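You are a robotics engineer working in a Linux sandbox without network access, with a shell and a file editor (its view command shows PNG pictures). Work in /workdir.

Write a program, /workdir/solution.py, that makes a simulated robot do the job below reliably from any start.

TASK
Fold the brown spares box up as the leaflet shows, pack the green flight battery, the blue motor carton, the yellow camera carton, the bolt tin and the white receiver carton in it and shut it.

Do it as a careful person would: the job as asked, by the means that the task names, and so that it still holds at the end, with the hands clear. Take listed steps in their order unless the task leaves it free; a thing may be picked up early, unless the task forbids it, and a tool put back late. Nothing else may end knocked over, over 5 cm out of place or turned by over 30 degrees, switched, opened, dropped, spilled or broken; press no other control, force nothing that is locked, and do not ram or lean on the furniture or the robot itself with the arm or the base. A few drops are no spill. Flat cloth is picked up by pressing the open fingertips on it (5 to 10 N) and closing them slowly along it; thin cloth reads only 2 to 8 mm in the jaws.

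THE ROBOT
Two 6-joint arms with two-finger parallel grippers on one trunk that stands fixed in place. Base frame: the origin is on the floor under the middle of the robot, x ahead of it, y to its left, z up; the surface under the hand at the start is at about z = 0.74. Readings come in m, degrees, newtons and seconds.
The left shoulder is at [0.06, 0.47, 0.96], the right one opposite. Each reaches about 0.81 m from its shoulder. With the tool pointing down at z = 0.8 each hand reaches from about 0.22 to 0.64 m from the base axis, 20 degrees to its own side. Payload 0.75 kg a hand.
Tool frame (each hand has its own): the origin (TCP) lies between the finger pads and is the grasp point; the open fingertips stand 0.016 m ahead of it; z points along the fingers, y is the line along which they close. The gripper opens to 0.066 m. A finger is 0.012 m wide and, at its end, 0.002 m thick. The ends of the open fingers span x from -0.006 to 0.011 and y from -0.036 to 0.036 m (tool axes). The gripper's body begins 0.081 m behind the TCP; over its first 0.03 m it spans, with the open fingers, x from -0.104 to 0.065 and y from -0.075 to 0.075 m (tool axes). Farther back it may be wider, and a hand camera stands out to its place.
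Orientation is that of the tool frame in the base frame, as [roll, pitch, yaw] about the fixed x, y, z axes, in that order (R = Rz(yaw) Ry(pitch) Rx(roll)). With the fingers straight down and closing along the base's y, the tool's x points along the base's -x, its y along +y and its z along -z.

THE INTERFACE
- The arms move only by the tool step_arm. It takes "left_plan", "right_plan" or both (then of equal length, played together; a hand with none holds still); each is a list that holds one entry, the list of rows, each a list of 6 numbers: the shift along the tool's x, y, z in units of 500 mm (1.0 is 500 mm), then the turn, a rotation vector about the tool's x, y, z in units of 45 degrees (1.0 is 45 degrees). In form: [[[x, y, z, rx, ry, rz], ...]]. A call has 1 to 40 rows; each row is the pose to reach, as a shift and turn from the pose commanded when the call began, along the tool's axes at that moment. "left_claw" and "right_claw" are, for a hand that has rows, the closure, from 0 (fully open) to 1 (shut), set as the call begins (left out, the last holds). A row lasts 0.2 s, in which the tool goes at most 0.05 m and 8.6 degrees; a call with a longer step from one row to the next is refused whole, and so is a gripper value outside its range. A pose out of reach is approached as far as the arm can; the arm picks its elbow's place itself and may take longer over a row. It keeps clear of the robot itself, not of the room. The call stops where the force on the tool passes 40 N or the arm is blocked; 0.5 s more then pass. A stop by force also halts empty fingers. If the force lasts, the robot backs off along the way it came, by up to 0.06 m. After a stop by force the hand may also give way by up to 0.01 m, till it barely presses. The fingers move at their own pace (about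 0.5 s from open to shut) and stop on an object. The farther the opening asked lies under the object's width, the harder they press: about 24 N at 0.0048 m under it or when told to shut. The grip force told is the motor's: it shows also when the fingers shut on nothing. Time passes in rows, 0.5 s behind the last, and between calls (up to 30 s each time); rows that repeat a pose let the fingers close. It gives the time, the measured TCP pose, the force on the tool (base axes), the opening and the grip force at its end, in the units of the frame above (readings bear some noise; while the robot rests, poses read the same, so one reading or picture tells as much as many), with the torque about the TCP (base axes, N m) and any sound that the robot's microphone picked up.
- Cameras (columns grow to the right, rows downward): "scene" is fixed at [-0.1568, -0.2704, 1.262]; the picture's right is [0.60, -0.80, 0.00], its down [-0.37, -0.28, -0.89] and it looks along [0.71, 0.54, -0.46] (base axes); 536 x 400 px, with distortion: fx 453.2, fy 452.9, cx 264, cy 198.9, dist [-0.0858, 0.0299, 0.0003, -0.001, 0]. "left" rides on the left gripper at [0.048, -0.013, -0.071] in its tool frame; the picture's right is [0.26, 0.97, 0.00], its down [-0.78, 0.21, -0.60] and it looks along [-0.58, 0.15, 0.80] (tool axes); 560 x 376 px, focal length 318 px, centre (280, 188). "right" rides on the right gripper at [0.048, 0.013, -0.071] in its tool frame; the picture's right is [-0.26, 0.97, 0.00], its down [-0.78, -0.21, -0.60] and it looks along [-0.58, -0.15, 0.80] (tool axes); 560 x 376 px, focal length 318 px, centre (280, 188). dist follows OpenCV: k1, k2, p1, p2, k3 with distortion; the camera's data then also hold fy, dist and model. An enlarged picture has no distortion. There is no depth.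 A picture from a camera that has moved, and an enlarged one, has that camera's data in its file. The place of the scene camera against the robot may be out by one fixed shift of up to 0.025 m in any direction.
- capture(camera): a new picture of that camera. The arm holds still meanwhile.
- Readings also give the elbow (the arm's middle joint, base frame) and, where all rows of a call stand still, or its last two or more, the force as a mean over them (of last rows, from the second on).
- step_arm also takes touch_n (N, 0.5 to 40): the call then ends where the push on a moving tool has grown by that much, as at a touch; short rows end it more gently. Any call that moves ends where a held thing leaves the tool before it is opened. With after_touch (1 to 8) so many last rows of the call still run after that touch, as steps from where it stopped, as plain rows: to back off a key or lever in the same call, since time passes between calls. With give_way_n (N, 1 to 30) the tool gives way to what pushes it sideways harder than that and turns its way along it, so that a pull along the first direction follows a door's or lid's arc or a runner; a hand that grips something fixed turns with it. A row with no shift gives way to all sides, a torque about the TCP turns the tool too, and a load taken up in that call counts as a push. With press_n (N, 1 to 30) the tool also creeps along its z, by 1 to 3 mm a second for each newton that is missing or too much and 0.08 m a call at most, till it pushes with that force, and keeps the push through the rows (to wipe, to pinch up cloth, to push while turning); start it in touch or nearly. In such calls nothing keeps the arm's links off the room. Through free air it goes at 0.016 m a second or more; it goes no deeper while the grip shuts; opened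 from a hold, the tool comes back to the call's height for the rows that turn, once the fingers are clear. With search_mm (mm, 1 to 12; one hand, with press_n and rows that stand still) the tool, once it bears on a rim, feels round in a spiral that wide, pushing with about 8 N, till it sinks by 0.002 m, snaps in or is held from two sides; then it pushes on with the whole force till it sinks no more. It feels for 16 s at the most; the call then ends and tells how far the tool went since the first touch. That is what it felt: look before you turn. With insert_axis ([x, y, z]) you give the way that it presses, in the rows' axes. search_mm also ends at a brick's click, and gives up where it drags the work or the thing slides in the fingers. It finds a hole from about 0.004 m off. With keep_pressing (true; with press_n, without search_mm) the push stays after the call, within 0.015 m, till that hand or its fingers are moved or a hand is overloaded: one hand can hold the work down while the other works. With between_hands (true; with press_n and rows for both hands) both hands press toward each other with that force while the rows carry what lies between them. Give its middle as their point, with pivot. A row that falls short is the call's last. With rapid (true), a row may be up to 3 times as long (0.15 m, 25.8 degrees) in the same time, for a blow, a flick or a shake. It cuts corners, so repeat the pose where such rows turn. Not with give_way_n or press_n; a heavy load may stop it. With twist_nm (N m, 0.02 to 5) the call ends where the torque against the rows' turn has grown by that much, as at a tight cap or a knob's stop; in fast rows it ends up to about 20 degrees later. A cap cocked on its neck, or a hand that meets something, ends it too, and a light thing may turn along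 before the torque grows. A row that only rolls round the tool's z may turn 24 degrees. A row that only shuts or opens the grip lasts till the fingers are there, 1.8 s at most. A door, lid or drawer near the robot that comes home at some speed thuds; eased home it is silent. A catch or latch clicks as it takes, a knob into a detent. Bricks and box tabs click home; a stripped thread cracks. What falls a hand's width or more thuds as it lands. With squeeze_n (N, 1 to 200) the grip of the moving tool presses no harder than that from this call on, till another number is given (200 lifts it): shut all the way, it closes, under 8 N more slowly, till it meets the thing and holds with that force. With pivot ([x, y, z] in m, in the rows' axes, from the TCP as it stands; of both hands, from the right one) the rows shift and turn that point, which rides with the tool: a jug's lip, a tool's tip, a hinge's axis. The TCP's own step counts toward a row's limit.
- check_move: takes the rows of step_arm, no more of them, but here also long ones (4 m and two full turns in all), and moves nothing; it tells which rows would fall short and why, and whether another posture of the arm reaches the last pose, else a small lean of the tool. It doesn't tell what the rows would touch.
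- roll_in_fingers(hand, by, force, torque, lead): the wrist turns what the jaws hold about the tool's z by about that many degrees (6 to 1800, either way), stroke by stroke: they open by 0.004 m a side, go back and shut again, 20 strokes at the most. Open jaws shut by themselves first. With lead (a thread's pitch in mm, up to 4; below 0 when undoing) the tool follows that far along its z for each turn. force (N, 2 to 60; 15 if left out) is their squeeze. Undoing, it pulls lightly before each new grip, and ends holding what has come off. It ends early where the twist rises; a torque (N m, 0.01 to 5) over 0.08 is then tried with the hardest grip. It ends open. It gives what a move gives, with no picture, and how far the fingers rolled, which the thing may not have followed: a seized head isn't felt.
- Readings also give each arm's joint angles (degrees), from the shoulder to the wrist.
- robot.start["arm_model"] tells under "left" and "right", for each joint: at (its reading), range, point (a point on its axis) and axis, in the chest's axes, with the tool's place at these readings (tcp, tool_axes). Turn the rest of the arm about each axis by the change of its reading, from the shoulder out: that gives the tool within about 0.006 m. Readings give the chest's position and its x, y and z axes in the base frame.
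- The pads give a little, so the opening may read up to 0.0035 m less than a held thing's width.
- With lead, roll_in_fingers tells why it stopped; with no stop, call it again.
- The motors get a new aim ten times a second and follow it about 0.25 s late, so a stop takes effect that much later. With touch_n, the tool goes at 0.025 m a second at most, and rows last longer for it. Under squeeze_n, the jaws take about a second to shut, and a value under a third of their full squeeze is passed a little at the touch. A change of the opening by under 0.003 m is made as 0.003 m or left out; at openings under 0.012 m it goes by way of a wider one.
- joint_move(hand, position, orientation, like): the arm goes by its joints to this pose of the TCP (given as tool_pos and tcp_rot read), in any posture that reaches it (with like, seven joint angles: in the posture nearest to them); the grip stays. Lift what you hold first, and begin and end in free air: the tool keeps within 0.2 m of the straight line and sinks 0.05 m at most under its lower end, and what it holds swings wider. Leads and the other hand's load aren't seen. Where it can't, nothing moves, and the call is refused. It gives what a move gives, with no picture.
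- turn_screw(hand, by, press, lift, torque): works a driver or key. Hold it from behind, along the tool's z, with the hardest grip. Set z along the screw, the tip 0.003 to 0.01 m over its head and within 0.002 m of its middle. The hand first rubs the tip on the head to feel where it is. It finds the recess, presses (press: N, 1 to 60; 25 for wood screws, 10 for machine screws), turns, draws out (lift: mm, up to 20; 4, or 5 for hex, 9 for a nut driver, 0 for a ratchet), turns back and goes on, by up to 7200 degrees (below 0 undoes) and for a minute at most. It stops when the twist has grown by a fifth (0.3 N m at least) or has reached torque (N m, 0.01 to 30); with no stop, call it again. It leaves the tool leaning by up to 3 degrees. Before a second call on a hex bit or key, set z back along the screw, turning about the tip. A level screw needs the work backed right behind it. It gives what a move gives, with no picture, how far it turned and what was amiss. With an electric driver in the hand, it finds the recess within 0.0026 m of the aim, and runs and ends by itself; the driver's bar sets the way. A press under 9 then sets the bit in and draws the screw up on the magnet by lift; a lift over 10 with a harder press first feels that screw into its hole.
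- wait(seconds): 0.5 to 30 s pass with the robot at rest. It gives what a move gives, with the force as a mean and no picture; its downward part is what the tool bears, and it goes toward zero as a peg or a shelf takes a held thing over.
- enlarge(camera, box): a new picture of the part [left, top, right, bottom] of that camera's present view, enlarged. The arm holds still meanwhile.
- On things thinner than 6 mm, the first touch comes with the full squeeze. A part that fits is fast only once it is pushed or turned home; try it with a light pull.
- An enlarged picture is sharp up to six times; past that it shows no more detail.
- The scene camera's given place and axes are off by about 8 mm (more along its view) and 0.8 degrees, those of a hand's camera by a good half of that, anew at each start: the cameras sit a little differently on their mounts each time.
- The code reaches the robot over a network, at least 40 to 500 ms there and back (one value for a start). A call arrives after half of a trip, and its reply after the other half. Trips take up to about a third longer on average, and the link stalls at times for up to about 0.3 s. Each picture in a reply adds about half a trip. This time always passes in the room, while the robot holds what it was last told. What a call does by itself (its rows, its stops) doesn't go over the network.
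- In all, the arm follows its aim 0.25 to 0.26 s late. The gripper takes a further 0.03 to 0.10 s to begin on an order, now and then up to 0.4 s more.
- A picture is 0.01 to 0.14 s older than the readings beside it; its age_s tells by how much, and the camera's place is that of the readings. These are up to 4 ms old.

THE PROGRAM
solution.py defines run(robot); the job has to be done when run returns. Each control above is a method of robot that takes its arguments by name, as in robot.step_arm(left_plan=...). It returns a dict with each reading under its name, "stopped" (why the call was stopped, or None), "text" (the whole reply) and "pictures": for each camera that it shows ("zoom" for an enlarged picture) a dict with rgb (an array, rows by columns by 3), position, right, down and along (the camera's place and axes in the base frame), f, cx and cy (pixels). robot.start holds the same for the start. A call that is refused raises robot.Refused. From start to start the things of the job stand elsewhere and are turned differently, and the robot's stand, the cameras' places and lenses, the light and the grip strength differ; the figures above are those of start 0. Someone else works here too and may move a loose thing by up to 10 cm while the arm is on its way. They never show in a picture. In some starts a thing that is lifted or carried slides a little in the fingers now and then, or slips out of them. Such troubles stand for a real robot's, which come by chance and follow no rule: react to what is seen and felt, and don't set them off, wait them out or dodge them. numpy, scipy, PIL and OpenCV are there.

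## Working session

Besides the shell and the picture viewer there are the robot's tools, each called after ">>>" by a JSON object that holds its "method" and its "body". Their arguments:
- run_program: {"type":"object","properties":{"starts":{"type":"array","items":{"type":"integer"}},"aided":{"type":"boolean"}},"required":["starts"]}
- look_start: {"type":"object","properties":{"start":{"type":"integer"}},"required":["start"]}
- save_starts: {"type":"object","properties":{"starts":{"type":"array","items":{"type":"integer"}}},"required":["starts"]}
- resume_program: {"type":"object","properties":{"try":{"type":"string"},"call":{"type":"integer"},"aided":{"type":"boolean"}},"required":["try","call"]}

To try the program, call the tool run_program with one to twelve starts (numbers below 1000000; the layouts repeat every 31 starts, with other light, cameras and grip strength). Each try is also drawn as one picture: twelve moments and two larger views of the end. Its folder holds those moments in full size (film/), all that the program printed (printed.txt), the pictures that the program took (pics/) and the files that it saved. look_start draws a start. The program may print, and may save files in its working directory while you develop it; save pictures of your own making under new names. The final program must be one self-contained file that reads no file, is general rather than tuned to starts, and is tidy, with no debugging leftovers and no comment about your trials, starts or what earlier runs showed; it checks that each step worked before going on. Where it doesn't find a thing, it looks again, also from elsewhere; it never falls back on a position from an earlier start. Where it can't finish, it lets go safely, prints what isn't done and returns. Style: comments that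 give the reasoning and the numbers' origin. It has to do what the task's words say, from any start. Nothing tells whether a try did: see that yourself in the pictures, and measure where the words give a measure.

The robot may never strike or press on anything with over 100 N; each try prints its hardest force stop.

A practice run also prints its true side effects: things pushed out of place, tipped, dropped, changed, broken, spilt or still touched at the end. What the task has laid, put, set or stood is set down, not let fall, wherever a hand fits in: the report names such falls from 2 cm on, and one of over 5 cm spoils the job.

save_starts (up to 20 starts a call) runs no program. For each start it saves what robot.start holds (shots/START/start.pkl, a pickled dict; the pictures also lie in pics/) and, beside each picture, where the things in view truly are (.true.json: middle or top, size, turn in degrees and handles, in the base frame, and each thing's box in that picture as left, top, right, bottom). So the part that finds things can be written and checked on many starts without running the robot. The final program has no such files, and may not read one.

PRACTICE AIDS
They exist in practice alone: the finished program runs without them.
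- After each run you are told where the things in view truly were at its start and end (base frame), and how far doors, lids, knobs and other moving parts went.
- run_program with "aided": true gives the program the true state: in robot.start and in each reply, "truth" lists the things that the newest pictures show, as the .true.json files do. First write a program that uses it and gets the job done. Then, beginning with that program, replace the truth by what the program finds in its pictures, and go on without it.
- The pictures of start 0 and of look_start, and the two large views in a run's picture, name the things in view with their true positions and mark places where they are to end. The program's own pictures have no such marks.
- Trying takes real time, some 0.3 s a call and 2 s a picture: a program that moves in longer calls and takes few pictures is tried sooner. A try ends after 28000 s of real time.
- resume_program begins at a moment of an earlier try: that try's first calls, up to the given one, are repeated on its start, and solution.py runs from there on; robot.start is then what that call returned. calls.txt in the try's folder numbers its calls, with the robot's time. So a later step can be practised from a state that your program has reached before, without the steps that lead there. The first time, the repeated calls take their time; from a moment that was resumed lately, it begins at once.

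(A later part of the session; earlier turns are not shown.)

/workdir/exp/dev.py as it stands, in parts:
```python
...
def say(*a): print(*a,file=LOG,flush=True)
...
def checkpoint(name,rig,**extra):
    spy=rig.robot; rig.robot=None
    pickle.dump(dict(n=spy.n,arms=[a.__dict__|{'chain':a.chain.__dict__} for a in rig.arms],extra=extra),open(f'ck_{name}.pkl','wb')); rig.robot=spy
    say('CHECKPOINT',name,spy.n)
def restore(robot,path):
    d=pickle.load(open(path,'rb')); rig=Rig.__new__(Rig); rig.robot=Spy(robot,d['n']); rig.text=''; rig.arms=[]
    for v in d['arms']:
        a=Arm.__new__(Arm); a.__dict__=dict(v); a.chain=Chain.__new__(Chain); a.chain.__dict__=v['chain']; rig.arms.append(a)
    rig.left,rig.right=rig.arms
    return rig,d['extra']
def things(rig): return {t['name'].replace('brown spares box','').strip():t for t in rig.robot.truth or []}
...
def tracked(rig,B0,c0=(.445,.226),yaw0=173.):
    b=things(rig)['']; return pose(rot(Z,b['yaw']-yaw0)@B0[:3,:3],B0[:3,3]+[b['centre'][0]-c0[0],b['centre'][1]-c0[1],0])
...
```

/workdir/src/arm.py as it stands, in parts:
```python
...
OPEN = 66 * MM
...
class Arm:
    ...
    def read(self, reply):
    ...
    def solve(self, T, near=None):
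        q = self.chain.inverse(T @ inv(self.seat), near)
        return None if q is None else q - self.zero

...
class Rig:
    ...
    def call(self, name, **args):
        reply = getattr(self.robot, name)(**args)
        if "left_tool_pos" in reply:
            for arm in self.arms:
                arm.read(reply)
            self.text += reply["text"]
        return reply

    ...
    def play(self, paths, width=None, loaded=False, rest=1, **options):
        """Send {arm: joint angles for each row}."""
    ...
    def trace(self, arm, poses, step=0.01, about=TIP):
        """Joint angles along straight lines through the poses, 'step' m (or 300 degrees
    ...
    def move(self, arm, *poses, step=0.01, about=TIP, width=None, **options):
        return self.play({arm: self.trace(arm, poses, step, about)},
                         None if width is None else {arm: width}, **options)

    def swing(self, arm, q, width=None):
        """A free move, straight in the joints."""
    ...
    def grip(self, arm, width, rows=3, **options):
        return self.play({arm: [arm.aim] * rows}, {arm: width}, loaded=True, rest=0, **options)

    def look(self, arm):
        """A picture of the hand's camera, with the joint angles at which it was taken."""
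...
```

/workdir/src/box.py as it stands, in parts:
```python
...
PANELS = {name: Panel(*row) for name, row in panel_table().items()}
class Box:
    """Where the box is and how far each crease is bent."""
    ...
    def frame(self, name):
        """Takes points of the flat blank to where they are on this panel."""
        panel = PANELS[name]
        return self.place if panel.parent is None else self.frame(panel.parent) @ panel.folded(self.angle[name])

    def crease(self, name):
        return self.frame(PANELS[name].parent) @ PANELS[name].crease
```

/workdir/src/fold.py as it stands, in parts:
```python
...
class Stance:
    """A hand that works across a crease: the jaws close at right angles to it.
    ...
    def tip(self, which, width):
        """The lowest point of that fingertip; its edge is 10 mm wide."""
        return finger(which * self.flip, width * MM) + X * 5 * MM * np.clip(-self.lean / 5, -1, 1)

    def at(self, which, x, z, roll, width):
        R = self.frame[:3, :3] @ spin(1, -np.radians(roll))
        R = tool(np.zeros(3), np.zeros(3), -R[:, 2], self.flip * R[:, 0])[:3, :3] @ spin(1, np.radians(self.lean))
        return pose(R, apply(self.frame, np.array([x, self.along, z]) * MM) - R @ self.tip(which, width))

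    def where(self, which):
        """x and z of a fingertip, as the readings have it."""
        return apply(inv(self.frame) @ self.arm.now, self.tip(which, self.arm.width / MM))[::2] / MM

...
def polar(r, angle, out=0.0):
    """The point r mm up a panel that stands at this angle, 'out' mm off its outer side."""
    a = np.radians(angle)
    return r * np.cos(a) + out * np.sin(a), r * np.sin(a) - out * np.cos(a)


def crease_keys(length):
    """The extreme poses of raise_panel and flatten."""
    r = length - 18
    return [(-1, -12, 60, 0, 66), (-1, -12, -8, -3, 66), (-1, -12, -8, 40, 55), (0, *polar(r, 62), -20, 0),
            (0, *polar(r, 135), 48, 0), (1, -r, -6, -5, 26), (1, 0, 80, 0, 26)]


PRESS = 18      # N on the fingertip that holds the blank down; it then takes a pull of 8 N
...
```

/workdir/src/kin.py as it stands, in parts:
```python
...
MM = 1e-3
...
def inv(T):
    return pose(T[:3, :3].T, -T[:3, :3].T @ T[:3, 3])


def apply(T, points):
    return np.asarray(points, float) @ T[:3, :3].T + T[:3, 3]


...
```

```bash
cd /workdir; cat > exp/e12.py <<'E'
from dev import *
def run(robot):
    rig,x=restore(robot,'/workdir/runs/009_start12/ck_cal.pkl'); B0=x['B']; rig.scene=x['scene']
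    L,R=rig.arms; box=Box(B0)
    def n(tag):
        c0=st.frame; c=Box(tracked(rig,B0)).crease(name); d=apply(inv(c0),c[:3,3])*1000
        T=things(rig).get(name,{})
        say(f"{rig.robot.n} {tag}: a={T.get('now')} in={st.where(-1)-[d[0],0]} out={st.where(1)-[d[0],0]} w={L.width*1000:.1f} g={rig.robot.last.get('left_grip_force')} F={(c0[:3,:3].T@L.force)[::2]} mv={d[0]:.0f}")
    name='right side'
    st=Stance(L,box.crease(name),-1,0)
    rig.swing(L,L.solve(st.at(-1,-10,90,0,66)),width=OPEN); rig.look(L)
    back=9;w=66
    for lv in (-8,-5,-3.5,-2.5,0,3):
        which=1 if lv<-3 else -1; xx=-back+(w if which>0 else 0); zz=-3.5 if which>0 else -.5
        rig.move(L,st.at(which,xx,zz+9,lv,w)); rig.move(L,st.at(which,xx,zz,lv,w),step=.003,loaded=True,rest=0)
        L.press,L.press_at=10,st.tip(which,w); rig.play({L:[L.aim]*2},loaded=True); n(f'touch {lv}'); L.press=0
        if lv in(-5,-2.5): rig.look(L)
    for lv,step,sq in ((-2.5,.002,6),(-3.5,.002,6),(-3.5,.008,6),(-4.5,.002,6),(-3.5,.002,10)):
        try:
            say('--',lv,step,sq)
            st.frame=Box(tracked(rig,B0)).crease(name)
            rig.move(L,st.at(-1,-back-1,10,lv,w),width=OPEN)
            rig.move(L,st.at(-1,-back-1,0,lv,w),step=.003,loaded=True,rest=0)
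            L.press,L.press_at=12,st.tip(-1,w)
            rig.play({L:[L.aim]*2},loaded=True); n('press')
            rig.grip(L,0,rows=2,squeeze_n=sq); n('closed')
            xi,zi=st.where(-1); ww=L.width/MM
            L.press_at=st.tip(-1,ww)
            rig.move(L,st.at(-1,xi-.5,0,2,ww),step=step,about=L.press_at,loaded=True,rest=0); n('lift')
            L.press=0
            rig.move(L,st.at(-1,xi,3,2,66),st.at(-1,xi,20,0,66),width=OPEN,loaded=True)
            if things(rig)[name]['now']>1:
                rig.move(L,st.at(-1,-30,20,-8,66),st.at(1,35,0,-8,66),st.at(1,35,20,-8,66),step=.006); n('reset')
        except Stopped as e: n('stopped')
E
./b exp/e12.py
```

```text
(no output)
```

>>> {"method": "resume_program", "body": {"try": "runs/009_start12", "call": 32, "aided": true}}

```text
start 12: the program ran to its end; ended at 181 s after 50 calls; force stops 1, the hardest at 46 N; side effects: none; picture: runs/020_start12/film.png
truly, at the start (base frame, m): brown spares box middle [0.445, 0.226, 0.741], turned 173.0 degrees; green flight battery middle [0.484, -0.247, 0.76], turned -89.0 degrees; brown spares box inside top [0.445, 0.225, 0.743], turned 173.0 degrees; blue motor carton middle [0.355, -0.23, 0.759], turned -88.0 degrees; yellow camera carton middle [0.419, -0.283, 0.759], turned -97.0 degrees; bolt tin middle [0.544, -0.296, 0.756], turned -92.0 degrees; white receiver carton middle [0.591, -0.234, 0.756], turned -98.0 degrees; picking board middle [0.47, -0.259, 0.743], turned -92.0 degrees; brown spares box right lid wing middle [0.306, 0.009, 0.741], turned to 0.0 degrees (shut 90.0, open 0.0); brown spares box right back ear middle [0.31, 0.125, 0.741], turned to 0.0 degrees (shut 90.0, open 0.0); brown spares box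 lid flap middle [0.405, -0.108, 0.741], turned to 0.0 degrees (shut 90.0, open 0.0); brown spares box lid middle [0.418, -0.001, 0.741], turned to 0.0 degrees (shut 90.0, open 0.0); brown spares box back wall middle [0.431, 0.11, 0.741], turned to -0.0 degrees (shut 90.0, open 0.0); brown spares box right side middle [0.324, 0.241, 0.741], turned to 0.0 degrees (shut 90.0, open 0.0); video goggles middle [0.415, -0.49, 0.766], turned -90.0 degrees; purple antenna middle [0.539, -0.46, 0.773], turned -90.0 degrees
truly, at the end (base frame, m): brown spares box middle [0.49, 0.222, 0.742], turned 173.0 degrees; green flight battery middle [0.484, -0.247, 0.76], turned -89.0 degrees; brown spares box inside top [0.489, 0.221, 0.743], turned 173.0 degrees; blue motor carton middle [0.355, -0.23, 0.759], turned -88.0 degrees; yellow camera carton middle [0.419, -0.283, 0.759], turned -97.0 degrees; bolt tin middle [0.544, -0.296, 0.756], turned -92.0 degrees; white receiver carton middle [0.591, -0.234, 0.756], turned -98.0 degrees; brown spares box right side middle [0.368, 0.238, 0.742], turned to -0.0 degrees (shut 90.0, open 0.0); brown spares box right back ear middle [0.354, 0.122, 0.742], turned to 0.5 degrees (shut 90.0, open 0.0); brown spares box right front ear middle [0.384, 0.354, 0.742], turned to 0.4 degrees (shut 90.0, open 0.0); brown spares box back wall middle [0.475, 0.106, 0.742], turned to -0.0 degrees (shut 90.0, open 0.0); brown spares box front wall middle [0.504, 0.339, 0.742], turned to 0.0 degrees (shut 90.0, open 0.0); brown spares box right lid wing middle [0.349, 0.006, 0.742], turned to 0.0 degrees (shut 90.0, open 0.0); brown spares box wall top middle [0.508, 0.367, 0.742], turned to -0.0 degrees (shut 90.0, open 0.0); brown spares box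 inner wall middle [0.512, 0.395, 0.742], turned to 0.0 degrees (shut 90.0, open 0.0); brown spares box lid middle [0.46, -0.005, 0.742], turned to 0.0 degrees (shut 90.0, open 0.0)
truly, parts that move: brown spares box right lid wing turns from 90 (shut) to 0 (open) degrees: 0 at the start, 0 to 0 on the way, 0 at the end; brown spares box right back ear turns from 90 (shut) to 0 (open) degrees: 0 at the start, 0 to 0.5 on the way, 0.5 at the end; brown spares box lid flap turns from 90 (shut) to 0 (open) degrees: 0 at the start, 0 to 0 on the way, 0 at the end; brown spares box lid turns from 90 (shut) to 0 (open) degrees: 0 at the start, 0 to 0 on the way, 0 at the end; brown spares box back wall turns from 90 (shut) to 0 (open) degrees: -0 at the start, -0 to 0.1 on the way, -0 at the end; brown spares box right side turns from 90 (shut) to 0 (open) degrees: 0 at the start, -0.1 to 4.7 on the way, -0 at the end; brown spares box inner wall turns from 90 (shut) to 0 (open) degrees: -0 at the start, -0 to -0 on the way, 0 at the end; brown spares box wall top turns from 90 (shut) to 0 (open) degrees: -0 at the start, -0 to -0 on the way, -0 at the end
```

```bash
cd /workdir; ./l
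```

```text
runs/020_start12
37 touch -8: a=0.0 in=[-6.4 6.8] out=[58.7 -2.1] w=65.7 g=0.0 F=[ 1.6 27. ] mv=0
40 touch -5: a=0.0 in=[-9.4 3.2] out=[56.4 -2.5] w=66.0 g=0.0 F=[ 8.1 18.9] mv=0
44 touch -3.5: a=0.0 in=[-10.5 1.7] out=[55.4 -2.6] w=66.0 g=0.1 F=[ 5.3 17.7] mv=0
47 touch -2.5: a=0.0 in=[-8.3 -0.2] out=[57.7 -2.8] w=66.0 g=0.0 F=[ 4.8 21.4] mv=0
51 touch 0: a=0.0 in=[-9.2 -0.1] out=[56.5 0.1] w=65.7 g=0.0 F=[10.1 17.7] mv=0
54 touch 3: a=0.0 in=[-10. -0.4] out=[55.6 2.9] w=65.7 g=0.0 F=[ 4. 13.8] mv=0
-- -2.5 0.002 6
57 press: a=0.0 in=[-7.9 -0.1] out=[57.7 -2.5] w=65.7 g=0.0 F=[-1.5 23.2] mv=0
58 closed: a=0.1 in=[-7.6 -0.5] out=[53.3 -2.7] w=60.9 g=3.9 F=[ 0.1 22. ] mv=3
59 lift: a=4.7 in=[-7.5 -0.2] out=[51.6 1.7] w=59.1 g=6.9 F=[ 4. 14.2] mv=3
-- -3.5 0.002 6
63 press: a=0.9 in=[-8.2 1. ] out=[57.4 -2.7] w=65.7 g=0.0 F=[-4.6 26.5] mv=0
64 closed: a=0.6 in=[ 2.3 -0.3] out=[56.3 -2.5] w=54.0 g=5.2 F=[ 3.6 28.3] mv=1
65 lift: a=3.6 in=[ 2.8 -0.1] out=[51.7 1.3] w=48.9 g=6.0 F=[ 2.1 12.4] mv=1
-- -3.5 0.008 6
69 press: a=0.9 in=[-9.2 1.6] out=[56.7 -2.5] w=66.0 g=0.0 F=[ 6.2 23.9] mv=0
70 closed: a=0.9 in=[ 1.4 -0.4] out=[56.5 -2.7] w=55.2 g=5.5 F=[11. 29.6] mv=0
71 lift: a=0.7 in=[ 1.6 -0.2] out=[45.1 1.3] w=43.5 g=1.6 F=[-0.8 13. ] mv=3
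-- -4.5 0.002 6
75 press: a=0.7 in=[-7.9 2.3] out=[57.9 -2.5] w=66.0 g=0.4 F=[-0.6 34.5] mv=0
 STOP 76 stopped in row 1 (left hand): the force on the tool passed its limit at 46 N (the readings are from after the stop); the commanded pose is now the mea
76 stopped: a=0.7 in=[7.8 0.4] out=[57.9 -2.3] w=50.1 g=2.9 F=[1.8 9.3] mv=0
-- -3.5 0.002 10
79 press: a=-0.1 in=[-14.7 5.1] out=[50.9 0.2] w=65.7 g=0.1 F=[ 3.8 17.1] mv=0
80 closed: a=-0.1 in=[50.3 0.1] out=[50.6 0.1] w=0.3 g=1.5 F=[ 9.3 13.7] mv=-27
81 lift: a=-0.1 in=[50.6 -0.1] out=[50.6 -0.1] w=0.0 g=0.1 F=[7.7 9.1] mv=-27
```

```bash
cd /workdir; python3 - <<'E'
s=open('src/fold.py').read()
i=s.index('def crease_keys')
s=s[:i]+'''PRESS = 12  # N on the fingertip that holds the blank down; it then takes a pull of 8 N


def bear(rig, st, which, x, z, roll, width, force=PRESS):
    """Set one fingertip down at x, z and press with it. Returns where the readings have it."""
    arm = st.arm
    arm.press = 0
    rig.move(arm, st.at(which, x, z - 1.5, roll, width), step=0.003, about=st.tip(which, width), loaded=True, rest=0)
    arm.press, arm.press_at = force, st.tip(which, width)
    rig.play({arm: [arm.aim]}, loaded=True)
    return st.where(which)


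def stroke(rig, st, length, angle):
    arm, inner, outer = st.arm, st.INNER, st.OUTER
    edge = polar(length, angle, 1.5)[0]
    back = min(61.5 - edge, 0.85 * length)
    wide = min(back + edge + 6, 66)
    rig.move(arm, st.at(inner, -back, 12, 0, wide), width=wide * MM)
    x = -back - 0.7 * (st.where(inner)[0] + back)
    level = 0
    if angle < 5:
        table = bear(rig, st, outer, x + wide, -1.5, -5, wide, 8)[1]
        arm.press = 0
        rig.move(arm, st.at(inner, x, 8, 0, wide), loaded=True, rest=0)
    x, z = bear(rig, st, inner, x, 1.5, 0, wide)
    if angle < 5:
        level = np.degrees((table + 0.7 - z) / wide)
        rig.move(arm, st.at(inner, x, z, level, wide), about=arm.press_at, step=0.003, loaded=True)
        note(rig, st, f"level {level:.1f} table {table:.1f}")
    least = 0.7 * back if angle > 30 else back + edge - (9 if angle < 5 else 22)
    rig.grip(arm, least * MM, rows=1, squeeze_n=7 if angle < 50 else 12)
    note(rig, st, f"pinched {back:.0f}")
    for roll in ([2] if angle < 5 else []) + [12, 24, 35, 45] + ([45] if angle > 30 else []):
        width = arm.width / MM
        arm.press_at = st.tip(inner, width)
        rig.move(arm, st.at(inner, x, z, roll, width), about=arm.press_at, step=0.002 if roll == 2 else 0.007, loaded=True)
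        note(rig, st, roll)
    return x, z


def let_go(rig, st, x, z):
    arm = st.arm
    arm.press = 0
    width = arm.width / MM
    while width < 64:
        width = min(width + 22, 66)
        rig.move(arm, st.at(st.INNER, x, z + 3, 45 * (66 - width) / 66, width), step=0.02, width=width * MM, loaded=True, rest=0)
    rig.move(arm, st.at(st.INNER, x, 14, 0, 66))
    note(rig, st, "let go")


def flatten(rig, st, length):
    arm, outer = st.arm, st.OUTER
    x, z = st.where(outer)
    r, a = np.hypot(x, z), np.degrees(np.arctan2(z, x))
    width = arm.width / MM
    tip = st.tip(outer, width)
    arm.press = 0
    rig.move(arm, st.at(outer, *polar(r, a + 5), 30, width), st.at(outer, *polar(r, a + 15), 0, width), step=0.012, about=tip, loaded=True)
    note(rig, st, "unrolled")
    rig.move(arm, st.at(outer, *polar(r, 162), -5, width), step=0.005, about=tip, loaded=True, rest=0)
    bear(rig, st, outer, -r, 5, -5, width, 16)
    note(rig, st, "flat")
    arm.press = 0
    rig.move(arm, *[st.at(outer, *polar(r, a), -5, width) for a in (160, 140, 115, 80)], step=0.006, about=tip, loaded=True, rest=0)
    note(rig, st, "eased")
    rig.move(arm, st.at(outer, 8, 70, 0, width))
    note(rig, st, "left")


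def note(*a):
    pass
'''
open('src/fold.py','w').write(s)
E
cat >> exp/dev.py <<'E'
CUR={}
def note(rig,st,tag):
    name=CUR['name']; c=Box(tracked(rig,CUR['B0']),{k:v['now'] for k,v in things(rig).items() if k in PANELS}).crease(name); d=apply(inv(st.frame),c[:3,3])*1000; a=st.arm
    say(f"{rig.robot.n} {rig.robot.t:.0f}s {tag}: a={things(rig).get(name,{}).get('now')} in={st.where(-1)-[d[0],0]} out={st.where(1)-[d[0],0]} w={a.width*1000:.1f} g={rig.robot.last.get(a.side+'_grip_force')} F={(st.frame[:3,:3].T@a.force)[::2].round()} mv={d[0]:.0f}")
E
cat > exp/e13.py <<'E'
from dev import *
def run(robot):
    rig,x=restore(robot,'/workdir/runs/009_start12/ck_cal.pkl'); B0=x['B']; rig.scene=x['scene']
    L,R=rig.arms; box=Box(B0); name='right side'; CUR.update(name=name,B0=B0)
    st=Stance(L,box.crease(name),-1,0)
    rig.swing(L,L.solve(st.at(-1,-10,90,0,66)),width=OPEN); rig.look(L)
    try:
        for i in range(6):
            st.frame=Box(tracked(rig,B0)).crease(name); a=things(rig)[name]['now']; say('--',a)
            p=stroke(rig,st,51.5,a)
            if a>50: flatten(rig,st,51.5); break
            let_go(rig,st,*p); rig.look(L); checkpoint(f's{i}',rig,**x)
    except Stopped as e: note(rig,st,'stopped')
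    rig.call('wait',seconds=15); note(rig,st,'later'); checkpoint('end',rig,**x)
E
./b exp/e13.py
```

```text
(no output)
```

>>> {"method": "resume_program", "body": {"try": "runs/009_start12", "call": 32, "aided": true}}

```text
start 12: the program ran to its end; ended at 135 s after 17 calls; force stops 1, the hardest at 40 N; side effects: spares box is still touched; picture: runs/021_start12/film.png
truly, at the start (base frame, m): brown spares box middle [0.445, 0.226, 0.741], turned 173.0 degrees; green flight battery middle [0.484, -0.247, 0.76], turned -89.0 degrees; brown spares box inside top [0.445, 0.225, 0.743], turned 173.0 degrees; blue motor carton middle [0.355, -0.23, 0.759], turned -88.0 degrees; yellow camera carton middle [0.419, -0.283, 0.759], turned -97.0 degrees; bolt tin middle [0.544, -0.296, 0.756], turned -92.0 degrees; white receiver carton middle [0.591, -0.234, 0.756], turned -98.0 degrees; picking board middle [0.47, -0.259, 0.743], turned -92.0 degrees; brown spares box right lid wing middle [0.306, 0.009, 0.741], turned to 0.0 degrees (shut 90.0, open 0.0); brown spares box right back ear middle [0.31, 0.125, 0.741], turned to 0.0 degrees (shut 90.0, open 0.0); brown spares box lid flap middle [0.405, -0.108, 0.741], turned to 0.0 degrees (shut 90.0, open 0.0); brown spares box lid middle [0.418, -0.001, 0.741], turned to 0.0 degrees (shut 90.0, open 0.0); brown spares box back wall middle [0.431, 0.11, 0.741], turned to -0.0 degrees (shut 90.0, open 0.0); brown spares box right side middle [0.324, 0.241, 0.741], turned to 0.0 degrees (shut 90.0, open 0.0); video goggles middle [0.415, -0.49, 0.766], turned -90.0 degrees; purple antenna middle [0.539, -0.46, 0.773], turned -90.0 degrees
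truly, at the end (base frame, m): brown spares box middle [0.447, 0.225, 0.744], turned 173.0 degrees; green flight battery middle [0.484, -0.247, 0.76], turned -89.0 degrees; brown spares box inside top [0.447, 0.223, 0.745], turned 173.0 degrees; blue motor carton middle [0.355, -0.23, 0.759], turned -88.0 degrees; yellow camera carton middle [0.419, -0.283, 0.759], turned -97.0 degrees; bolt tin middle [0.544, -0.296, 0.756], turned -92.0 degrees; white receiver carton middle [0.591, -0.234, 0.756], turned -98.0 degrees; brown spares box right side middle [0.326, 0.24, 0.742], turned to 1.4 degrees (shut 90.0, open 0.0); brown spares box right back ear middle [0.312, 0.124, 0.742], turned to 0.2 degrees (shut 90.0, open 0.0); brown spares box right front ear middle [0.341, 0.356, 0.742], turned to 0.1 degrees (shut 90.0, open 0.0); brown spares box back wall middle [0.433, 0.108, 0.744], turned to 0.2 degrees (shut 90.0, open 0.0); brown spares box front wall middle [0.462, 0.341, 0.744], turned to 0.2 degrees (shut 90.0, open 0.0); brown spares box wall top middle [0.465, 0.37, 0.744], turned to -0.0 degrees (shut 90.0, open 0.0); brown spares box inner wall middle [0.469, 0.398, 0.744], turned to -0.0 degrees (shut 90.0, open 0.0); brown spares box left side middle [0.569, 0.21, 0.746], turned to 0.0 degrees (shut 90.0, open 0.0); brown spares box right lid wing middle [0.308, 0.008, 0.742], turned to 0.2 degrees (shut 90.0, open 0.0)
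truly, parts that move: brown spares box right lid wing turns from 90 (shut) to 0 (open) degrees: 0 at the start, 0 to 0.2 on the way, 0.2 at the end; brown spares box right back ear turns from 90 (shut) to 0 (open) degrees: 0 at the start, 0 to 0.2 on the way, 0.2 at the end; brown spares box lid flap turns from 90 (shut) to 0 (open) degrees: 0 at the start, 0 to 0 on the way, 0 at the end; brown spares box lid turns from 90 (shut) to 0 (open) degrees: 0 at the start, 0 to 0 on the way, 0 at the end; brown spares box back wall turns from 90 (shut) to 0 (open) degrees: -0 at the start, -0 to 0.2 on the way, 0.2 at the end; brown spares box right side turns from 90 (shut) to 0 (open) degrees: 0 at the start, 0 to 16.8 on the way, 1.4 at the end; brown spares box inner wall turns from 90 (shut) to 0 (open) degrees: -0 at the start, -0 to -0 on the way, -0 at the end; brown spares box wall top turns from 90 (shut) to 0 (open) degrees: -0 at the start, -0 to -0 on the way, -0 at the end
```

```bash
cd /workdir; ./l
```

```text
runs/021_start12
-- 0.0
41 104s level -1.3 table -2.4: a=0.0 in=[-12.5 -0. ] out=[53.4 -1.5] w=66.0 g=0.0 F=[-11. 6.] mv=0
42 109s pinched 10: a=0.0 in=[-11.4 -0.1] out=[51.9 -1.5] w=63.3 g=3.6 F=[-7. 5.] mv=1
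43 111s 2: a=4.6 in=[-11.5 -0.6] out=[51.4 2. ] w=63.0 g=7.0 F=[ 8. 16.] mv=1
44 113s 12: a=16.8 in=[-11.7 -0.6] out=[49.3 12.6] w=62.4 g=5.3 F=[11. 17.] mv=1
45 115s 24: a=1.0 in=[-12.2 -0.7] out=[36.4 20.6] w=53.1 g=0.0 F=[ 7. 11.] mv=2
46 116s 35: a=1.0 in=[-12.5 -0.8] out=[29.7 28.8] w=51.6 g=0.1 F=[15. 17.] mv=2
47 118s 45: a=1.1 in=[-12.5 -1.9] out=[23.5 34.2] w=51.0 g=0.1 F=[18. 20.] mv=1
 STOP 48 stopped in row 2 (left hand): the force on the tool passed its limit at 40 N (the readings are from after the stop); the commanded pose is now the mea
48 119s stopped: a=1.3 in=[-11.9 -0.9] out=[32. 43.5] w=62.4 g=0.1 F=[-2. -1.] mv=-3
49 134s later: a=1.4 in=[-12.5 -1.1] out=[29.1 40.5] w=58.8 g=0.1 F=[1. 1.] mv=-2
CHECKPOINT end 49
```

```bash
cd /workdir; python3 - <<'E'
s=open('src/fold.py').read()
i=s.index('PRESS = 12'); j=s.index('def flatten')
s=s[:i]+'''PRESS = 19  # N on the fingertip that holds the blank down


def bear(rig, st, which, x, z, roll, width, force=PRESS):
    """Set one fingertip down at x, z and press with it. Returns where the readings have it."""
    arm, tip = st.arm, st.tip(which, width)
    arm.press = 0
    path = rig.trace(arm, [st.at(which, x, z + 5, roll, width), st.at(which, x, z, roll, width)], 0.004, tip)
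    rig.play({arm: path}, loaded=True, rest=0)
    arm.press, arm.press_at = force, tip
    rig.play({arm: [arm.aim]}, loaded=True)
    return st.where(which)


def stroke(rig, st, length, angle):
    arm, inner, outer = st.arm, st.INNER, st.OUTER
    edge = polar(length, angle, 1.5)[0]
    back = min(61.5 - edge, 0.85 * length)
    wide = min(back + edge + 6, 66)
    rig.move(arm, st.at(inner, -back, 12, 0, wide), width=wide * MM)
    x = -back - 0.7 * (st.where(inner)[0] + back)
    level, z = 0, 0
    if angle < 4:
        z = bear(rig, st, inner, x, 0, 0, wide, 8)[1]
        table = bear(rig, st, outer, x + wide, z - 3, -5, wide, 8)[1]
        level = np.degrees((table + 0.5 - z) / wide)
    x, z = bear(rig, st, inner, x, z, level, wide)
    note(rig, st, f"level {level:.1f}")
    least = 0.7 * back if angle > 30 else back + edge - (10 if angle < 5 else 22)
    rig.grip(arm, least * MM, rows=1, squeeze_n=11)
    note(rig, st, f"pinched {back:.0f}")
    for roll in [30] if angle < 4 else [15, 30, 45] + ([45] if angle > 30 else []):
        width = arm.width / MM
        arm.press_at = st.tip(inner, width)
        path = rig.trace(arm, [st.at(inner, x, z, level + 3, width)], 0.003, arm.press_at) if angle < 4 else []
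        rig.play({arm: path + rig.trace(arm, [st.at(inner, x, z, roll, width)], 0.007, arm.press_at)[len(path) // 2:]}, loaded=True)
        note(rig, st, roll)
    return x, z, roll


def let_go(rig, st, x, z, roll):
    arm = st.arm
    arm.press = 0
    width = min(arm.width / MM + 6, 66)
    rig.move(arm, st.at(st.INNER, x, z + 10, roll - 10, width), step=0.02, width=width * MM, loaded=True, rest=0, squeeze_n=200)
    width = min(width + 20, 66)
    rig.move(arm, st.at(st.INNER, x, z + 12, 8, width), step=0.02, width=width * MM, loaded=True, rest=0)
    rig.move(arm, st.at(st.INNER, x, 14, 0, 66), width=OPEN)
    note(rig, st, "let go")


'''+s[j:]
open('src/fold.py','w').write(s)
E
./b exp/e13.py
```

```text
(no output)
```

>>> {"method": "resume_program", "body": {"try": "runs/009_start12", "call": 32, "aided": true}}

```text
start 12: the program ran to its end; ended at 187 s after 45 calls; force stops 1, the hardest at 40 N; side effects: spares box right side is still touched; picture: runs/022_start12/film.png
truly, at the start (base frame, m): brown spares box middle [0.445, 0.226, 0.741], turned 173.0 degrees; green flight battery middle [0.484, -0.247, 0.76], turned -89.0 degrees; brown spares box inside top [0.445, 0.225, 0.743], turned 173.0 degrees; blue motor carton middle [0.355, -0.23, 0.759], turned -88.0 degrees; yellow camera carton middle [0.419, -0.283, 0.759], turned -97.0 degrees; bolt tin middle [0.544, -0.296, 0.756], turned -92.0 degrees; white receiver carton middle [0.591, -0.234, 0.756], turned -98.0 degrees; picking board middle [0.47, -0.259, 0.743], turned -92.0 degrees; brown spares box right lid wing middle [0.306, 0.009, 0.741], turned to 0.0 degrees (shut 90.0, open 0.0); brown spares box right back ear middle [0.31, 0.125, 0.741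], turned to 0.0 degrees (shut 90.0, open 0.0); brown spares box lid flap middle [0.405, -0.108, 0.741], turned to 0.0 degrees (shut 90.0, open 0.0); brown spares box lid middle [0.418, -0.001, 0.741], turned to 0.0 degrees (shut 90.0, open 0.0); brown spares box back wall middle [0.431, 0.11, 0.741], turned to -0.0 degrees (shut 90.0, open 0.0); brown spares box right side middle [0.324, 0.241, 0.741], turned to 0.0 degrees (shut 90.0, open 0.0); video goggles middle [0.415, -0.49, 0.766], turned -90.0 degrees; purple antenna middle [0.539, -0.46, 0.773], turned -90.0 degrees
truly, at the end (base frame, m): brown spares box middle [0.459, 0.222, 0.741], turned 173.0 degrees; green flight battery middle [0.484, -0.247, 0.76], turned -89.0 degrees; brown spares box inside top [0.459, 0.221, 0.743], turned 173.0 degrees; blue motor carton middle [0.355, -0.23, 0.759], turned -88.0 degrees; yellow camera carton middle [0.419, -0.283, 0.759], turned -97.0 degrees; bolt tin middle [0.544, -0.296, 0.756], turned -92.0 degrees; white receiver carton middle [0.591, -0.234, 0.756], turned -98.0 degrees; brown spares box right side middle [0.381, 0.232, 0.76], turned to 134.5 degrees (shut 90.0, open 0.0); brown spares box right back ear middle [0.367, 0.116, 0.76], turned to -1.5 degrees (shut 90.0, open 0.0); brown spares box right front ear middle [0.394, 0.348, 0.76], turned to -1.5 degrees (shut 90.0, open 0.0); brown spares box back wall middle [0.445, 0.106, 0.742], turned to 0.1 degrees (shut 90.0, open 0.0); brown spares box front wall middle [0.473, 0.339, 0.742], turned to 0.1 degrees (shut 90.0, open 0.0); brown spares box wall top middle [0.476, 0.368, 0.742], turned to -0.0 degrees (shut 90.0, open 0.0); brown spares box left side middle [0.581, 0.208, 0.742], turned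 to 0.5 degrees (shut 90.0, open 0.0); brown spares box inner wall middle [0.48, 0.396, 0.742], turned to -0.0 degrees (shut 90.0, open 0.0); brown spares box left back ear middle [0.567, 0.092, 0.742], turned to 0.2 degrees (shut 90.0, open 0.0)
truly, parts that move: brown spares box right lid wing turns from 90 (shut) to 0 (open) degrees: 0 at the start, 0 to 0.1 on the way, 0.1 at the end; brown spares box right back ear turns from 90 (shut) to 0 (open) degrees: 0 at the start, -3.7 to 0.1 on the way, -1.5 at the end; brown spares box lid flap turns from 90 (shut) to 0 (open) degrees: 0 at the start, 0 to 0 on the way, 0 at the end; brown spares box lid turns from 90 (shut) to 0 (open) degrees: 0 at the start, 0 to 0 on the way, 0 at the end; brown spares box back wall turns from 90 (shut) to 0 (open) degrees: -0 at the start, -0.1 to 0.1 on the way, 0.1 at the end; brown spares box right side turns from 90 (shut) to 0 (open) degrees: 0 at the start, 0 to 136.1 on the way, 134.5 at the end; brown spares box inner wall turns from 90 (shut) to 0 (open) degrees: -0 at the start, -0 to -0 on the way, -0 at the end; brown spares box wall top turns from 90 (shut) to 0 (open) degrees: -0 at the start, -0 to -0 on the way, -0 at the end
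```

```bash
cd /workdir; ./l
```

```text
runs/022_start12
-- 0.0
41 104s level -1.4: a=0.0 in=[-10.5 -0.5] out=[55.5 -2.1] w=66.0 g=0.0 F=[ 1. 20.] mv=-1
42 110s pinched 10: a=0.2 in=[-10.3 -0.5] out=[51.5 -2. ] w=61.8 g=9.2 F=[-1. 21.] mv=0
43 113s 30: a=12.5 in=[-10.2 -1. ] out=[36.5 25.4] w=53.7 g=0.1 F=[ 8. 20.] mv=1
46 116s let go: a=12.5 in=[-11.6 14.4] out=[53.8 14.5] w=65.4 g=0.0 F=[-9. -4.] mv=0
CHECKPOINT s0 47
-- 12.5
50 120s level 0.0: a=12.5 in=[-10.4 -0.5] out=[55. -0.1] w=65.4 g=0.0 F=[ 1. 22.] mv=0
51 126s pinched 11: a=12.4 in=[-10.3 -0.6] out=[50.3 -0.5] w=60.6 g=8.9 F=[-3. 24.] mv=1
52 128s 15: a=30.9 in=[-10.6 -0.9] out=[46.5 14.3] w=59.1 g=9.2 F=[ 8. 22.] mv=1
53 130s 30: a=48.5 in=[-9.9 -0.7] out=[38.7 26.7] w=55.8 g=8.7 F=[11. 23.] mv=1
54 131s 45: a=65.8 in=[-8.4 -1.2] out=[28.6 35.6] w=52.2 g=9.4 F=[19. 28.] mv=0
57 135s let go: a=30.1 in=[-9.6 14.9] out=[56.4 15. ] w=66.0 g=0.1 F=[-9. -5.] mv=-1
CHECKPOINT s1 58
-- 30.1
61 139s level 0.0: a=30.1 in=[-16.1 -0.8] out=[49.9 -0.5] w=66.0 g=0.1 F=[ 1. 21.] mv=-1
62 145s pinched 16: a=30.2 in=[-16. -0.7] out=[42.8 -0.7] w=58.8 g=9.2 F=[ 0. 20.] mv=1
63 147s 15: a=51.8 in=[-14.7 -0.8] out=[36.3 13. ] w=52.8 g=8.8 F=[ 9. 21.] mv=1
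64 149s 30: a=71.8 in=[-13.1 -0.9] out=[27.3 22.7] w=46.8 g=8.9 F=[13. 24.] mv=1
65 151s 45: a=113.4 in=[-11. -0.5] out=[ 4.7 14.7] w=21.9 g=0.9 F=[ 8. 14.] mv=1
66 153s 45: a=126.8 in=[-7.2 -1.4] out=[-1.2 4.5] w=8.4 g=0.0 F=[20. 25.] mv=-3
69 157s let go: a=66.2 in=[ 2.6 14. ] out=[68.6 14.1] w=66.0 g=0.1 F=[-9. -6.] mv=-20
CHECKPOINT s2 70
-- 66.2
73 162s level 0.0: a=66.1 in=[-40.1 -1.4] out=[25.9 -1.3] w=66.0 g=0.7 F=[ 2. 17.] mv=0
74 167s pinched 39: a=84.6 in=[-39.2 -0.8] out=[ 3.4 -1. ] w=42.6 g=8.8 F=[-6. 19.] mv=8
75 170s 15: a=129.7 in=[-39.1 -1.5] out=[-6.5 7.9] w=33.9 g=6.6 F=[16. 24.] mv=8
 STOP 76 stopped in row 6 (left hand): the force on the tool passed its limit at 40 N (the readings are from after the stop); the commanded pose is now the mea
76 171s stopped: a=136.1 in=[-39. -0.6] out=[-13.7 11.9] w=28.2 g=2.9 F=[-10. 6.] mv=7
77 187s later: a=134.5 in=[-38. 0.2] out=[-12.9 12.4] w=27.9 g=1.9 F=[-3. 3.] mv=7
CHECKPOINT end 77
```

```bash
cd /workdir; python3 - <<'E'
s=open('src/fold.py').read()
i=s.index('def let_go'); j=s.index('def note')
s=s[:i]+'''def let_go(rig, st, x, z, roll):
    """Open in steps while the hand rolls back: the jaws are quicker than the arm, and a rolled
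    hand that opens at once rams its lower fingertip into the table."""
    arm, width = st.arm, st.arm.width / MM
    arm.press = 8
    for share, step in ((0.55, 7), (0.2, 14), (0, 25)):
        width = min(width + step, 66)
        arm.press_at = st.tip(st.INNER, width)
        rig.move(arm, st.at(st.INNER, x, z, roll * share, width), step=0.02, width=width * MM, loaded=True, rest=0, squeeze_n=200)
    arm.press = 0
    rig.move(arm, st.at(st.INNER, x, 14, 0, 66), width=OPEN)
    note(rig, st, "let go")


def flatten(rig, st, length, angle):
    arm, inner, outer = st.arm, st.INNER, st.OUTER
    back = min(61.5 - polar(length, angle, 1.5)[0], 0.85 * length)
    rig.move(arm, st.at(inner, -back, 12, 0, 66), width=OPEN)
    x, z = bear(rig, st, inner, -back - 0.7 * (st.where(inner)[0] + back), 0, 0, 66, 12)
    r = 0.65 * length
    for share, roll in ((1.35, 14), (1.1, 28), (0.88, 38), (0.68, 44)):
        width = min(share * back, 66)
        arm.press_at = st.tip(inner, width)
        rig.move(arm, st.at(inner, x, z, roll, width), step=0.012, width=width * MM, loaded=True, rest=0)
        note(rig, st, roll)
    x, z = st.where(outer)
    r, a = np.hypot(x, z), np.degrees(np.arctan2(z, x))
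    tip = st.tip(outer, width)
    arm.press = 0
    rig.move(arm, st.at(outer, *polar(r, a + 5), 30, width), st.at(outer, *polar(r, a + 15), 0, width), step=0.012, about=tip, loaded=True)
    note(rig, st, "unrolled")
    rig.move(arm, st.at(outer, *polar(r, 162), -5, width), step=0.005, about=tip, loaded=True, rest=0)
    bear(rig, st, outer, -r, 3, -5, width, 12)
    note(rig, st, "flat")
    arm.press = 0
    for a in (160, 140, 115, 80):
        rig.move(arm, st.at(outer, *polar(r, a), -5, width), step=0.006, about=tip, loaded=True, rest=0)
        note(rig, st, "eased")
    rig.move(arm, st.at(outer, 8, 70, 0, width))
    note(rig, st, "left")


'''+s[j:]
open('src/fold.py','w').write(s)
E
cat > exp/e14.py <<'E'
from dev import *
def run(robot):
    rig,x=restore(robot,'/workdir/runs/022_start12/ck_s2.pkl'); B0=x['B']; rig.scene=x['scene']
    L,R=rig.arms; box=Box(B0); name='right side'; CUR.update(name=name,B0=B0)
    st=Stance(L,box.crease(name),-1,0); rig.look(L)
    try:
        st.frame=Box(tracked(rig,B0)).crease(name); a=things(rig)[name]['now']; say('--',a)
        flatten(rig,st,51.5,a)
    except Stopped as e: note(rig,st,'stopped')
    rig.look(L)
    for i in range(3): rig.call('wait',seconds=5); note(rig,st,'later')
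    checkpoint('end',rig,**x)
E
./b exp/e14.py
```

```text
(no output)
```

>>> {"method": "resume_program", "body": {"try": "runs/022_start12", "call": 70, "aided": true}}

```text
start 12: the program ran to its end; ended at 197 s after 21 calls; force stops 0; side effects: none; picture: runs/023_start12/film.png
truly, at the start (base frame, m): brown spares box middle [0.445, 0.226, 0.741], turned 173.0 degrees; green flight battery middle [0.484, -0.247, 0.76], turned -89.0 degrees; brown spares box inside top [0.445, 0.225, 0.743], turned 173.0 degrees; blue motor carton middle [0.355, -0.23, 0.759], turned -88.0 degrees; yellow camera carton middle [0.419, -0.283, 0.759], turned -97.0 degrees; bolt tin middle [0.544, -0.296, 0.756], turned -92.0 degrees; white receiver carton middle [0.591, -0.234, 0.756], turned -98.0 degrees; picking board middle [0.47, -0.259, 0.743], turned -92.0 degrees; brown spares box right lid wing middle [0.306, 0.009, 0.741], turned to 0.0 degrees (shut 90.0, open 0.0); brown spares box right back ear middle [0.31, 0.125, 0.741], turned to 0.0 degrees (shut 90.0, open 0.0); brown spares box lid flap middle [0.405, -0.108, 0.741], turned to 0.0 degrees (shut 90.0, open 0.0); brown spares box lid middle [0.418, -0.001, 0.741], turned to 0.0 degrees (shut 90.0, open 0.0); brown spares box back wall middle [0.431, 0.11, 0.741], turned to -0.0 degrees (shut 90.0, open 0.0); brown spares box right side middle [0.324, 0.241, 0.741], turned to 0.0 degrees (shut 90.0, open 0.0); video goggles middle [0.415, -0.49, 0.766], turned -90.0 degrees; purple antenna middle [0.539, -0.46, 0.773], turned -90.0 degrees
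truly, at the end (base frame, m): brown spares box middle [0.502, 0.211, 0.741], turned 172.0 degrees; green flight battery middle [0.484, -0.247, 0.76], turned -89.0 degrees; brown spares box inside top [0.502, 0.209, 0.743], turned 172.0 degrees; blue motor carton middle [0.355, -0.23, 0.759], turned -88.0 degrees; yellow camera carton middle [0.419, -0.283, 0.759], turned -97.0 degrees; bolt tin middle [0.544, -0.296, 0.756], turned -92.0 degrees; white receiver carton middle [0.591, -0.234, 0.756], turned -98.0 degrees; brown spares box right side middle [0.395, 0.227, 0.764], turned to 63.0 degrees (shut 90.0, open 0.0); brown spares box right back ear middle [0.378, 0.111, 0.764], turned to 0.1 degrees (shut 90.0, open 0.0); brown spares box right front ear middle [0.412, 0.343, 0.764], turned to -0.0 degrees (shut 90.0, open 0.0); brown spares box back wall middle [0.485, 0.095, 0.741], turned to 0.0 degrees (shut 90.0, open 0.0); brown spares box front wall middle [0.519, 0.327, 0.742], turned to 0.0 degrees (shut 90.0, open 0.0); brown spares box wall top middle [0.524, 0.356, 0.742], turned to -0.0 degrees (shut 90.0, open 0.0); brown spares box inner wall middle [0.528, 0.384, 0.742], turned to -0.0 degrees (shut 90.0, open 0.0); brown spares box right lid wing middle [0.357, -0.003, 0.742], turned to 0.1 degrees (shut 90.0, open 0.0); brown spares box left side middle [0.623, 0.193, 0.742], turned to 0.4 degrees (shut 90.0, open 0.0)
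truly, parts that move: brown spares box right lid wing turns from 90 (shut) to 0 (open) degrees: 0 at the start, 0 to 0.1 on the way, 0.1 at the end; brown spares box right back ear turns from 90 (shut) to 0 (open) degrees: 0 at the start, 0 to 0.1 on the way, 0.1 at the end; brown spares box lid flap turns from 90 (shut) to 0 (open) degrees: 0 at the start, 0 to 0 on the way, 0 at the end; brown spares box lid turns from 90 (shut) to 0 (open) degrees: 0 at the start, 0 to 0 on the way, 0 at the end; brown spares box back wall turns from 90 (shut) to 0 (open) degrees: -0 at the start, -0.1 to 0.1 on the way, 0 at the end; brown spares box right side turns from 90 (shut) to 0 (open) degrees: 0 at the start, 0 to 126.8 on the way, 63 at the end; brown spares box inner wall turns from 90 (shut) to 0 (open) degrees: -0 at the start, -0 to -0 on the way, -0 at the end; brown spares box wall top turns from 90 (shut) to 0 (open) degrees: -0 at the start, -0 to -0 on the way, -0 at the end
```

```bash
cd /workdir; ./l
```

```text
runs/023_start12
-- 66.2
75 163s 14: a=86.7 in=[-39.7 -1.3] out=[10.5 11.8] w=51.9 g=0.0 F=[14. 18.] mv=4
76 164s 28: a=104.6 in=[-36.3 -1.5] out=[ 0.5 18.1] w=41.7 g=0.0 F=[15. 16.] mv=0
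77 166s 38: a=116.7 in=[-32.2 -1.7] out=[-6.1 18.5] w=33.0 g=0.0 F=[18. 19.] mv=-6
78 167s 44: a=122.7 in=[-25.4 -1.8] out=[-7.1 15.6] w=25.2 g=0.1 F=[21. 18.] mv=-13
79 170s unrolled: a=69.2 in=[-9.7 9.9] out=[17. 10.] w=26.7 g=0.1 F=[-10. -6.] mv=-41
82 173s flat: a=68.0 in=[-10.3 -0.7] out=[16.6 -2.9] w=27.0 g=0.3 F=[3. 7.] mv=-41
83 174s eased: a=68.0 in=[-10.6 11. ] out=[16. 8.8] w=26.7 g=0.0 F=[-10. -7.] mv=-41
84 175s eased: a=68.0 in=[-7. 18.8] out=[19.6 16.5] w=26.7 g=0.1 F=[-10. -6.] mv=-41
85 176s eased: a=68.0 in=[ 2.5 26.1] out=[29.1 23.8] w=26.7 g=0.1 F=[-11. -6.] mv=-41
86 178s eased: a=63.2 in=[12.9 27.8] out=[39.5 25.4] w=26.7 g=0.2 F=[-10. -5.] mv=-37
87 180s left: a=63.0 in=[16.9 71. ] out=[43.6 70.9] w=26.7 g=0.0 F=[ 2. -6.] mv=-37
89 185s later: a=63.0 in=[15.3 73.2] out=[42. 73.] w=26.7 g=0.0 F=[-1. -6.] mv=-37
90 191s later: a=63.0 in=[14. 74.5] out=[40.7 74.2] w=26.7 g=0.0 F=[-2. -4.] mv=-37
91 197s later: a=63.0 in=[13.7 75.7] out=[40.4 75.3] w=26.7 g=0.1 F=[-4. -4.] mv=-37
CHECKPOINT end 91
```

```bash
cd /workdir; python3 - <<'E'
s=open('src/fold.py').read()
s=s.replace("""    x, z = bear(rig, st, inner, -back - 0.7 * (st.where(inner)[0] + back), 0, 0, 66, 12)""","""    x, z = bear(rig, st, inner, -back - 0.7 * (st.where(inner)[0] + back), 0, 0, 66, 16)""")
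s=s.replace("""((1.35, 14), (1.1, 28), (0.88, 38), (0.68, 44))""","""((1.4, 12), (1.15, 24), (0.9, 32), (0.72, 36))""")
s=s.replace("""        rig.move(arm, st.at(inner, x, z, roll, width), step=0.012, width=width * MM, loaded=True, rest=0)
        note(rig, st, roll)
    x, z = st.where(outer)""","""        rig.move(arm, st.at(inner, x, z, roll, width), step=0.006, width=width * MM, loaded=True, squeeze_n=7)
        note(rig, st, roll)
    checkpoint('over',rig)
    x, z = st.where(outer)""")
i=s.index("    rig.move(arm, st.at(outer, *polar(r, a + 5), 30, width)"); j=s.index("    arm.press = 0\n    for a in (160")
s=s[:i]+'''    for b, roll in ((a + 6, 25), (a + 14, 10), (155, 0), (165, -3), (175, -5), (185, -5)):
        rig.move(arm, st.at(outer, *polar(r, b), roll, width), step=0.008, about=tip, loaded=True)
        note(rig, st, f"down {b:.0f}")
'''+s[j:]
open('src/fold.py','w').write(s)
E
./b exp/e14.py
```

```text
(no output)
```

>>> {"method": "resume_program", "body": {"try": "runs/022_start12", "call": 70, "aided": true}}

```text
start 12: the program ran to its end; ended at 200 s after 23 calls; force stops 0; side effects: none; picture: runs/024_start12/film.png
truly, at the start (base frame, m): brown spares box middle [0.445, 0.226, 0.741], turned 173.0 degrees; green flight battery middle [0.484, -0.247, 0.76], turned -89.0 degrees; brown spares box inside top [0.445, 0.225, 0.743], turned 173.0 degrees; blue motor carton middle [0.355, -0.23, 0.759], turned -88.0 degrees; yellow camera carton middle [0.419, -0.283, 0.759], turned -97.0 degrees; bolt tin middle [0.544, -0.296, 0.756], turned -92.0 degrees; white receiver carton middle [0.591, -0.234, 0.756], turned -98.0 degrees; picking board middle [0.47, -0.259, 0.743], turned -92.0 degrees; brown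 spares box right lid wing middle [0.306, 0.009, 0.741], turned to 0.0 degrees (shut 90.0, open 0.0); brown spares box right back ear middle [0.31, 0.125, 0.741], turned to 0.0 degrees (shut 90.0, open 0.0); brown spares box lid flap middle [0.405, -0.108, 0.741], turned to 0.0 degrees (shut 90.0, open 0.0); brown spares box lid middle [0.418, -0.001, 0.741], turned to 0.0 degrees (shut 90.0, open 0.0); brown spares box back wall middle [0.431, 0.11, 0.741], turned to -0.0 degrees (shut 90.0, open 0.0); brown spares box right side middle [0.324, 0.241, 0.741], turned to 0.0 degrees (shut 90.0, open 0.0); video goggles middle [0.415, -0.49, 0.766], turned -90.0 degrees; purple antenna middle [0.539, -0.46, 0.773], turned -90.0 degrees
truly, at the end (base frame, m): brown spares box middle [0.498, 0.211, 0.741], turned 171.0 degrees; green flight battery middle [0.484, -0.247, 0.76], turned -89.0 degrees; brown spares box inside top [0.498, 0.209, 0.743], turned 171.0 degrees; blue motor carton middle [0.355, -0.23, 0.759], turned -88.0 degrees; yellow camera carton middle [0.419, -0.283, 0.759], turned -97.0 degrees; bolt tin middle [0.544, -0.296, 0.756], turned -92.0 degrees; white receiver carton middle [0.591, -0.234, 0.756], turned -98.0 degrees; brown spares box right side middle [0.394, 0.227, 0.765], turned to 68.7 degrees (shut 90.0, open 0.0); brown spares box right back ear middle [0.375, 0.112, 0.765], turned to -1.3 degrees (shut 90.0, open 0.0); brown spares box right front ear middle [0.411, 0.344, 0.765], turned to -1.2 degrees (shut 90.0, open 0.0); brown spares box back wall middle [0.48, 0.095, 0.741], turned to -0.0 degrees (shut 90.0, open 0.0); brown spares box front wall middle [0.516, 0.327, 0.742], turned to 0.0 degrees (shut 90.0, open 0.0);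 brown spares box wall top middle [0.521, 0.355, 0.742], turned to -0.0 degrees (shut 90.0, open 0.0); brown spares box inner wall middle [0.525, 0.383, 0.742], turned to -0.0 degrees (shut 90.0, open 0.0); brown spares box right lid wing middle [0.351, -0.001, 0.742], turned to 0.1 degrees (shut 90.0, open 0.0); brown spares box left side middle [0.619, 0.192, 0.742], turned to 0.5 degrees (shut 90.0, open 0.0)
truly, parts that move: brown spares box right lid wing turns from 90 (shut) to 0 (open) degrees: 0 at the start, 0 to 0.1 on the way, 0.1 at the end; brown spares box right back ear turns from 90 (shut) to 0 (open) degrees: 0 at the start, -1.4 to 0.1 on the way, -1.3 at the end; brown spares box lid flap turns from 90 (shut) to 0 (open) degrees: 0 at the start, 0 to 0 on the way, 0 at the end; brown spares box lid turns from 90 (shut) to 0 (open) degrees: 0 at the start, 0 to 0 on the way, 0 at the end; brown spares box back wall turns from 90 (shut) to 0 (open) degrees: -0 at the start, -0 to 0.1 on the way, -0 at the end; brown spares box right side turns from 90 (shut) to 0 (open) degrees: 0 at the start, 0 to 135.1 on the way, 68.7 at the end; brown spares box right front ear turns from 90 (shut) to 0 (open) degrees: 0 at the start, -1.4 to 0 on the way, -1.2 at the end; brown spares box front wall turns from 90 (shut) to 0 (open) degrees: 0.1 at the start, 0 to 0.1 on the way, 0 at the end
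```

```bash
cd /workdir; ./l
```

```text
runs/024_start12
-- 66.2
75 164s 12: a=80.1 in=[-40.6 -1.4] out=[14.6 10.5] w=56.4 g=0.0 F=[10. 19.] mv=2
76 165s 24: a=101.8 in=[-40.6 -1.7] out=[ 1. 16.9] w=45.6 g=0.0 F=[15. 22.] mv=2
77 167s 32: a=122.1 in=[-40.4 -1.9] out=[-10.9 16.5] w=34.8 g=0.1 F=[18. 23.] mv=2
78 168s 36: a=135.1 in=[-39.3 -1.7] out=[-16.2 15. ] w=28.5 g=0.1 F=[20. 26.] mv=1
CHECKPOINT over 78
79 170s down 141: a=98.1 in=[-19. 2.7] out=[ 7.3 15.1] w=29.1 g=0.3 F=[-13. -4.] mv=-24
80 171s down 149: a=76.0 in=[-10.9 6.6] out=[17.8 11.6] w=29.1 g=0.0 F=[-12. -6.] mv=-36
81 173s down 155: a=72.9 in=[-13.1 9.2] out=[16. 9.3] w=29.1 g=0.2 F=[-11. -5.] mv=-36
82 174s down 165: a=72.9 in=[-13.7 7.1] out=[15.4 5.5] w=29.1 g=0.1 F=[-11. -5.] mv=-36
83 175s down 175: a=72.9 in=[-14.3 4.3] out=[14.7 1.7] w=29.1 g=0.0 F=[-10. -6.] mv=-36
84 176s down 185: a=72.8 in=[-13.6 -0.7] out=[15.4 -3.2] w=29.1 g=0.1 F=[0. 6.] mv=-36
85 177s eased: a=72.8 in=[-13.3 9.3] out=[15.7 6.6] w=29.1 g=0.0 F=[-10. -6.] mv=-36
86 178s eased: a=72.8 in=[-9.7 15.9] out=[19.3 13.4] w=29.1 g=0.0 F=[-9. -6.] mv=-36
87 179s eased: a=72.8 in=[-2.6 22. ] out=[26.4 19.5] w=29.1 g=0.0 F=[-10. -5.] mv=-36
88 180s eased: a=69.6 in=[ 8. 24.3] out=[37. 21.8] w=29.1 g=0.4 F=[-9. -5.] mv=-34
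89 182s left: a=68.7 in=[11.9 70.7] out=[41. 70.6] w=29.1 g=0.0 F=[ 1. -7.] mv=-33
91 188s later: a=68.7 in=[10. 72.7] out=[39.1 72.4] w=29.1 g=0.1 F=[-0. -5.] mv=-33
92 194s later: a=68.7 in=[ 8.8 74.2] out=[37.9 73.9] w=29.1 g=0.2 F=[-3. -5.] mv=-33
93 200s later: a=68.7 in=[ 8.3 75.3] out=[37.4 74.9] w=29.1 g=0.0 F=[-2. -4.] mv=-33
CHECKPOINT end 93
```

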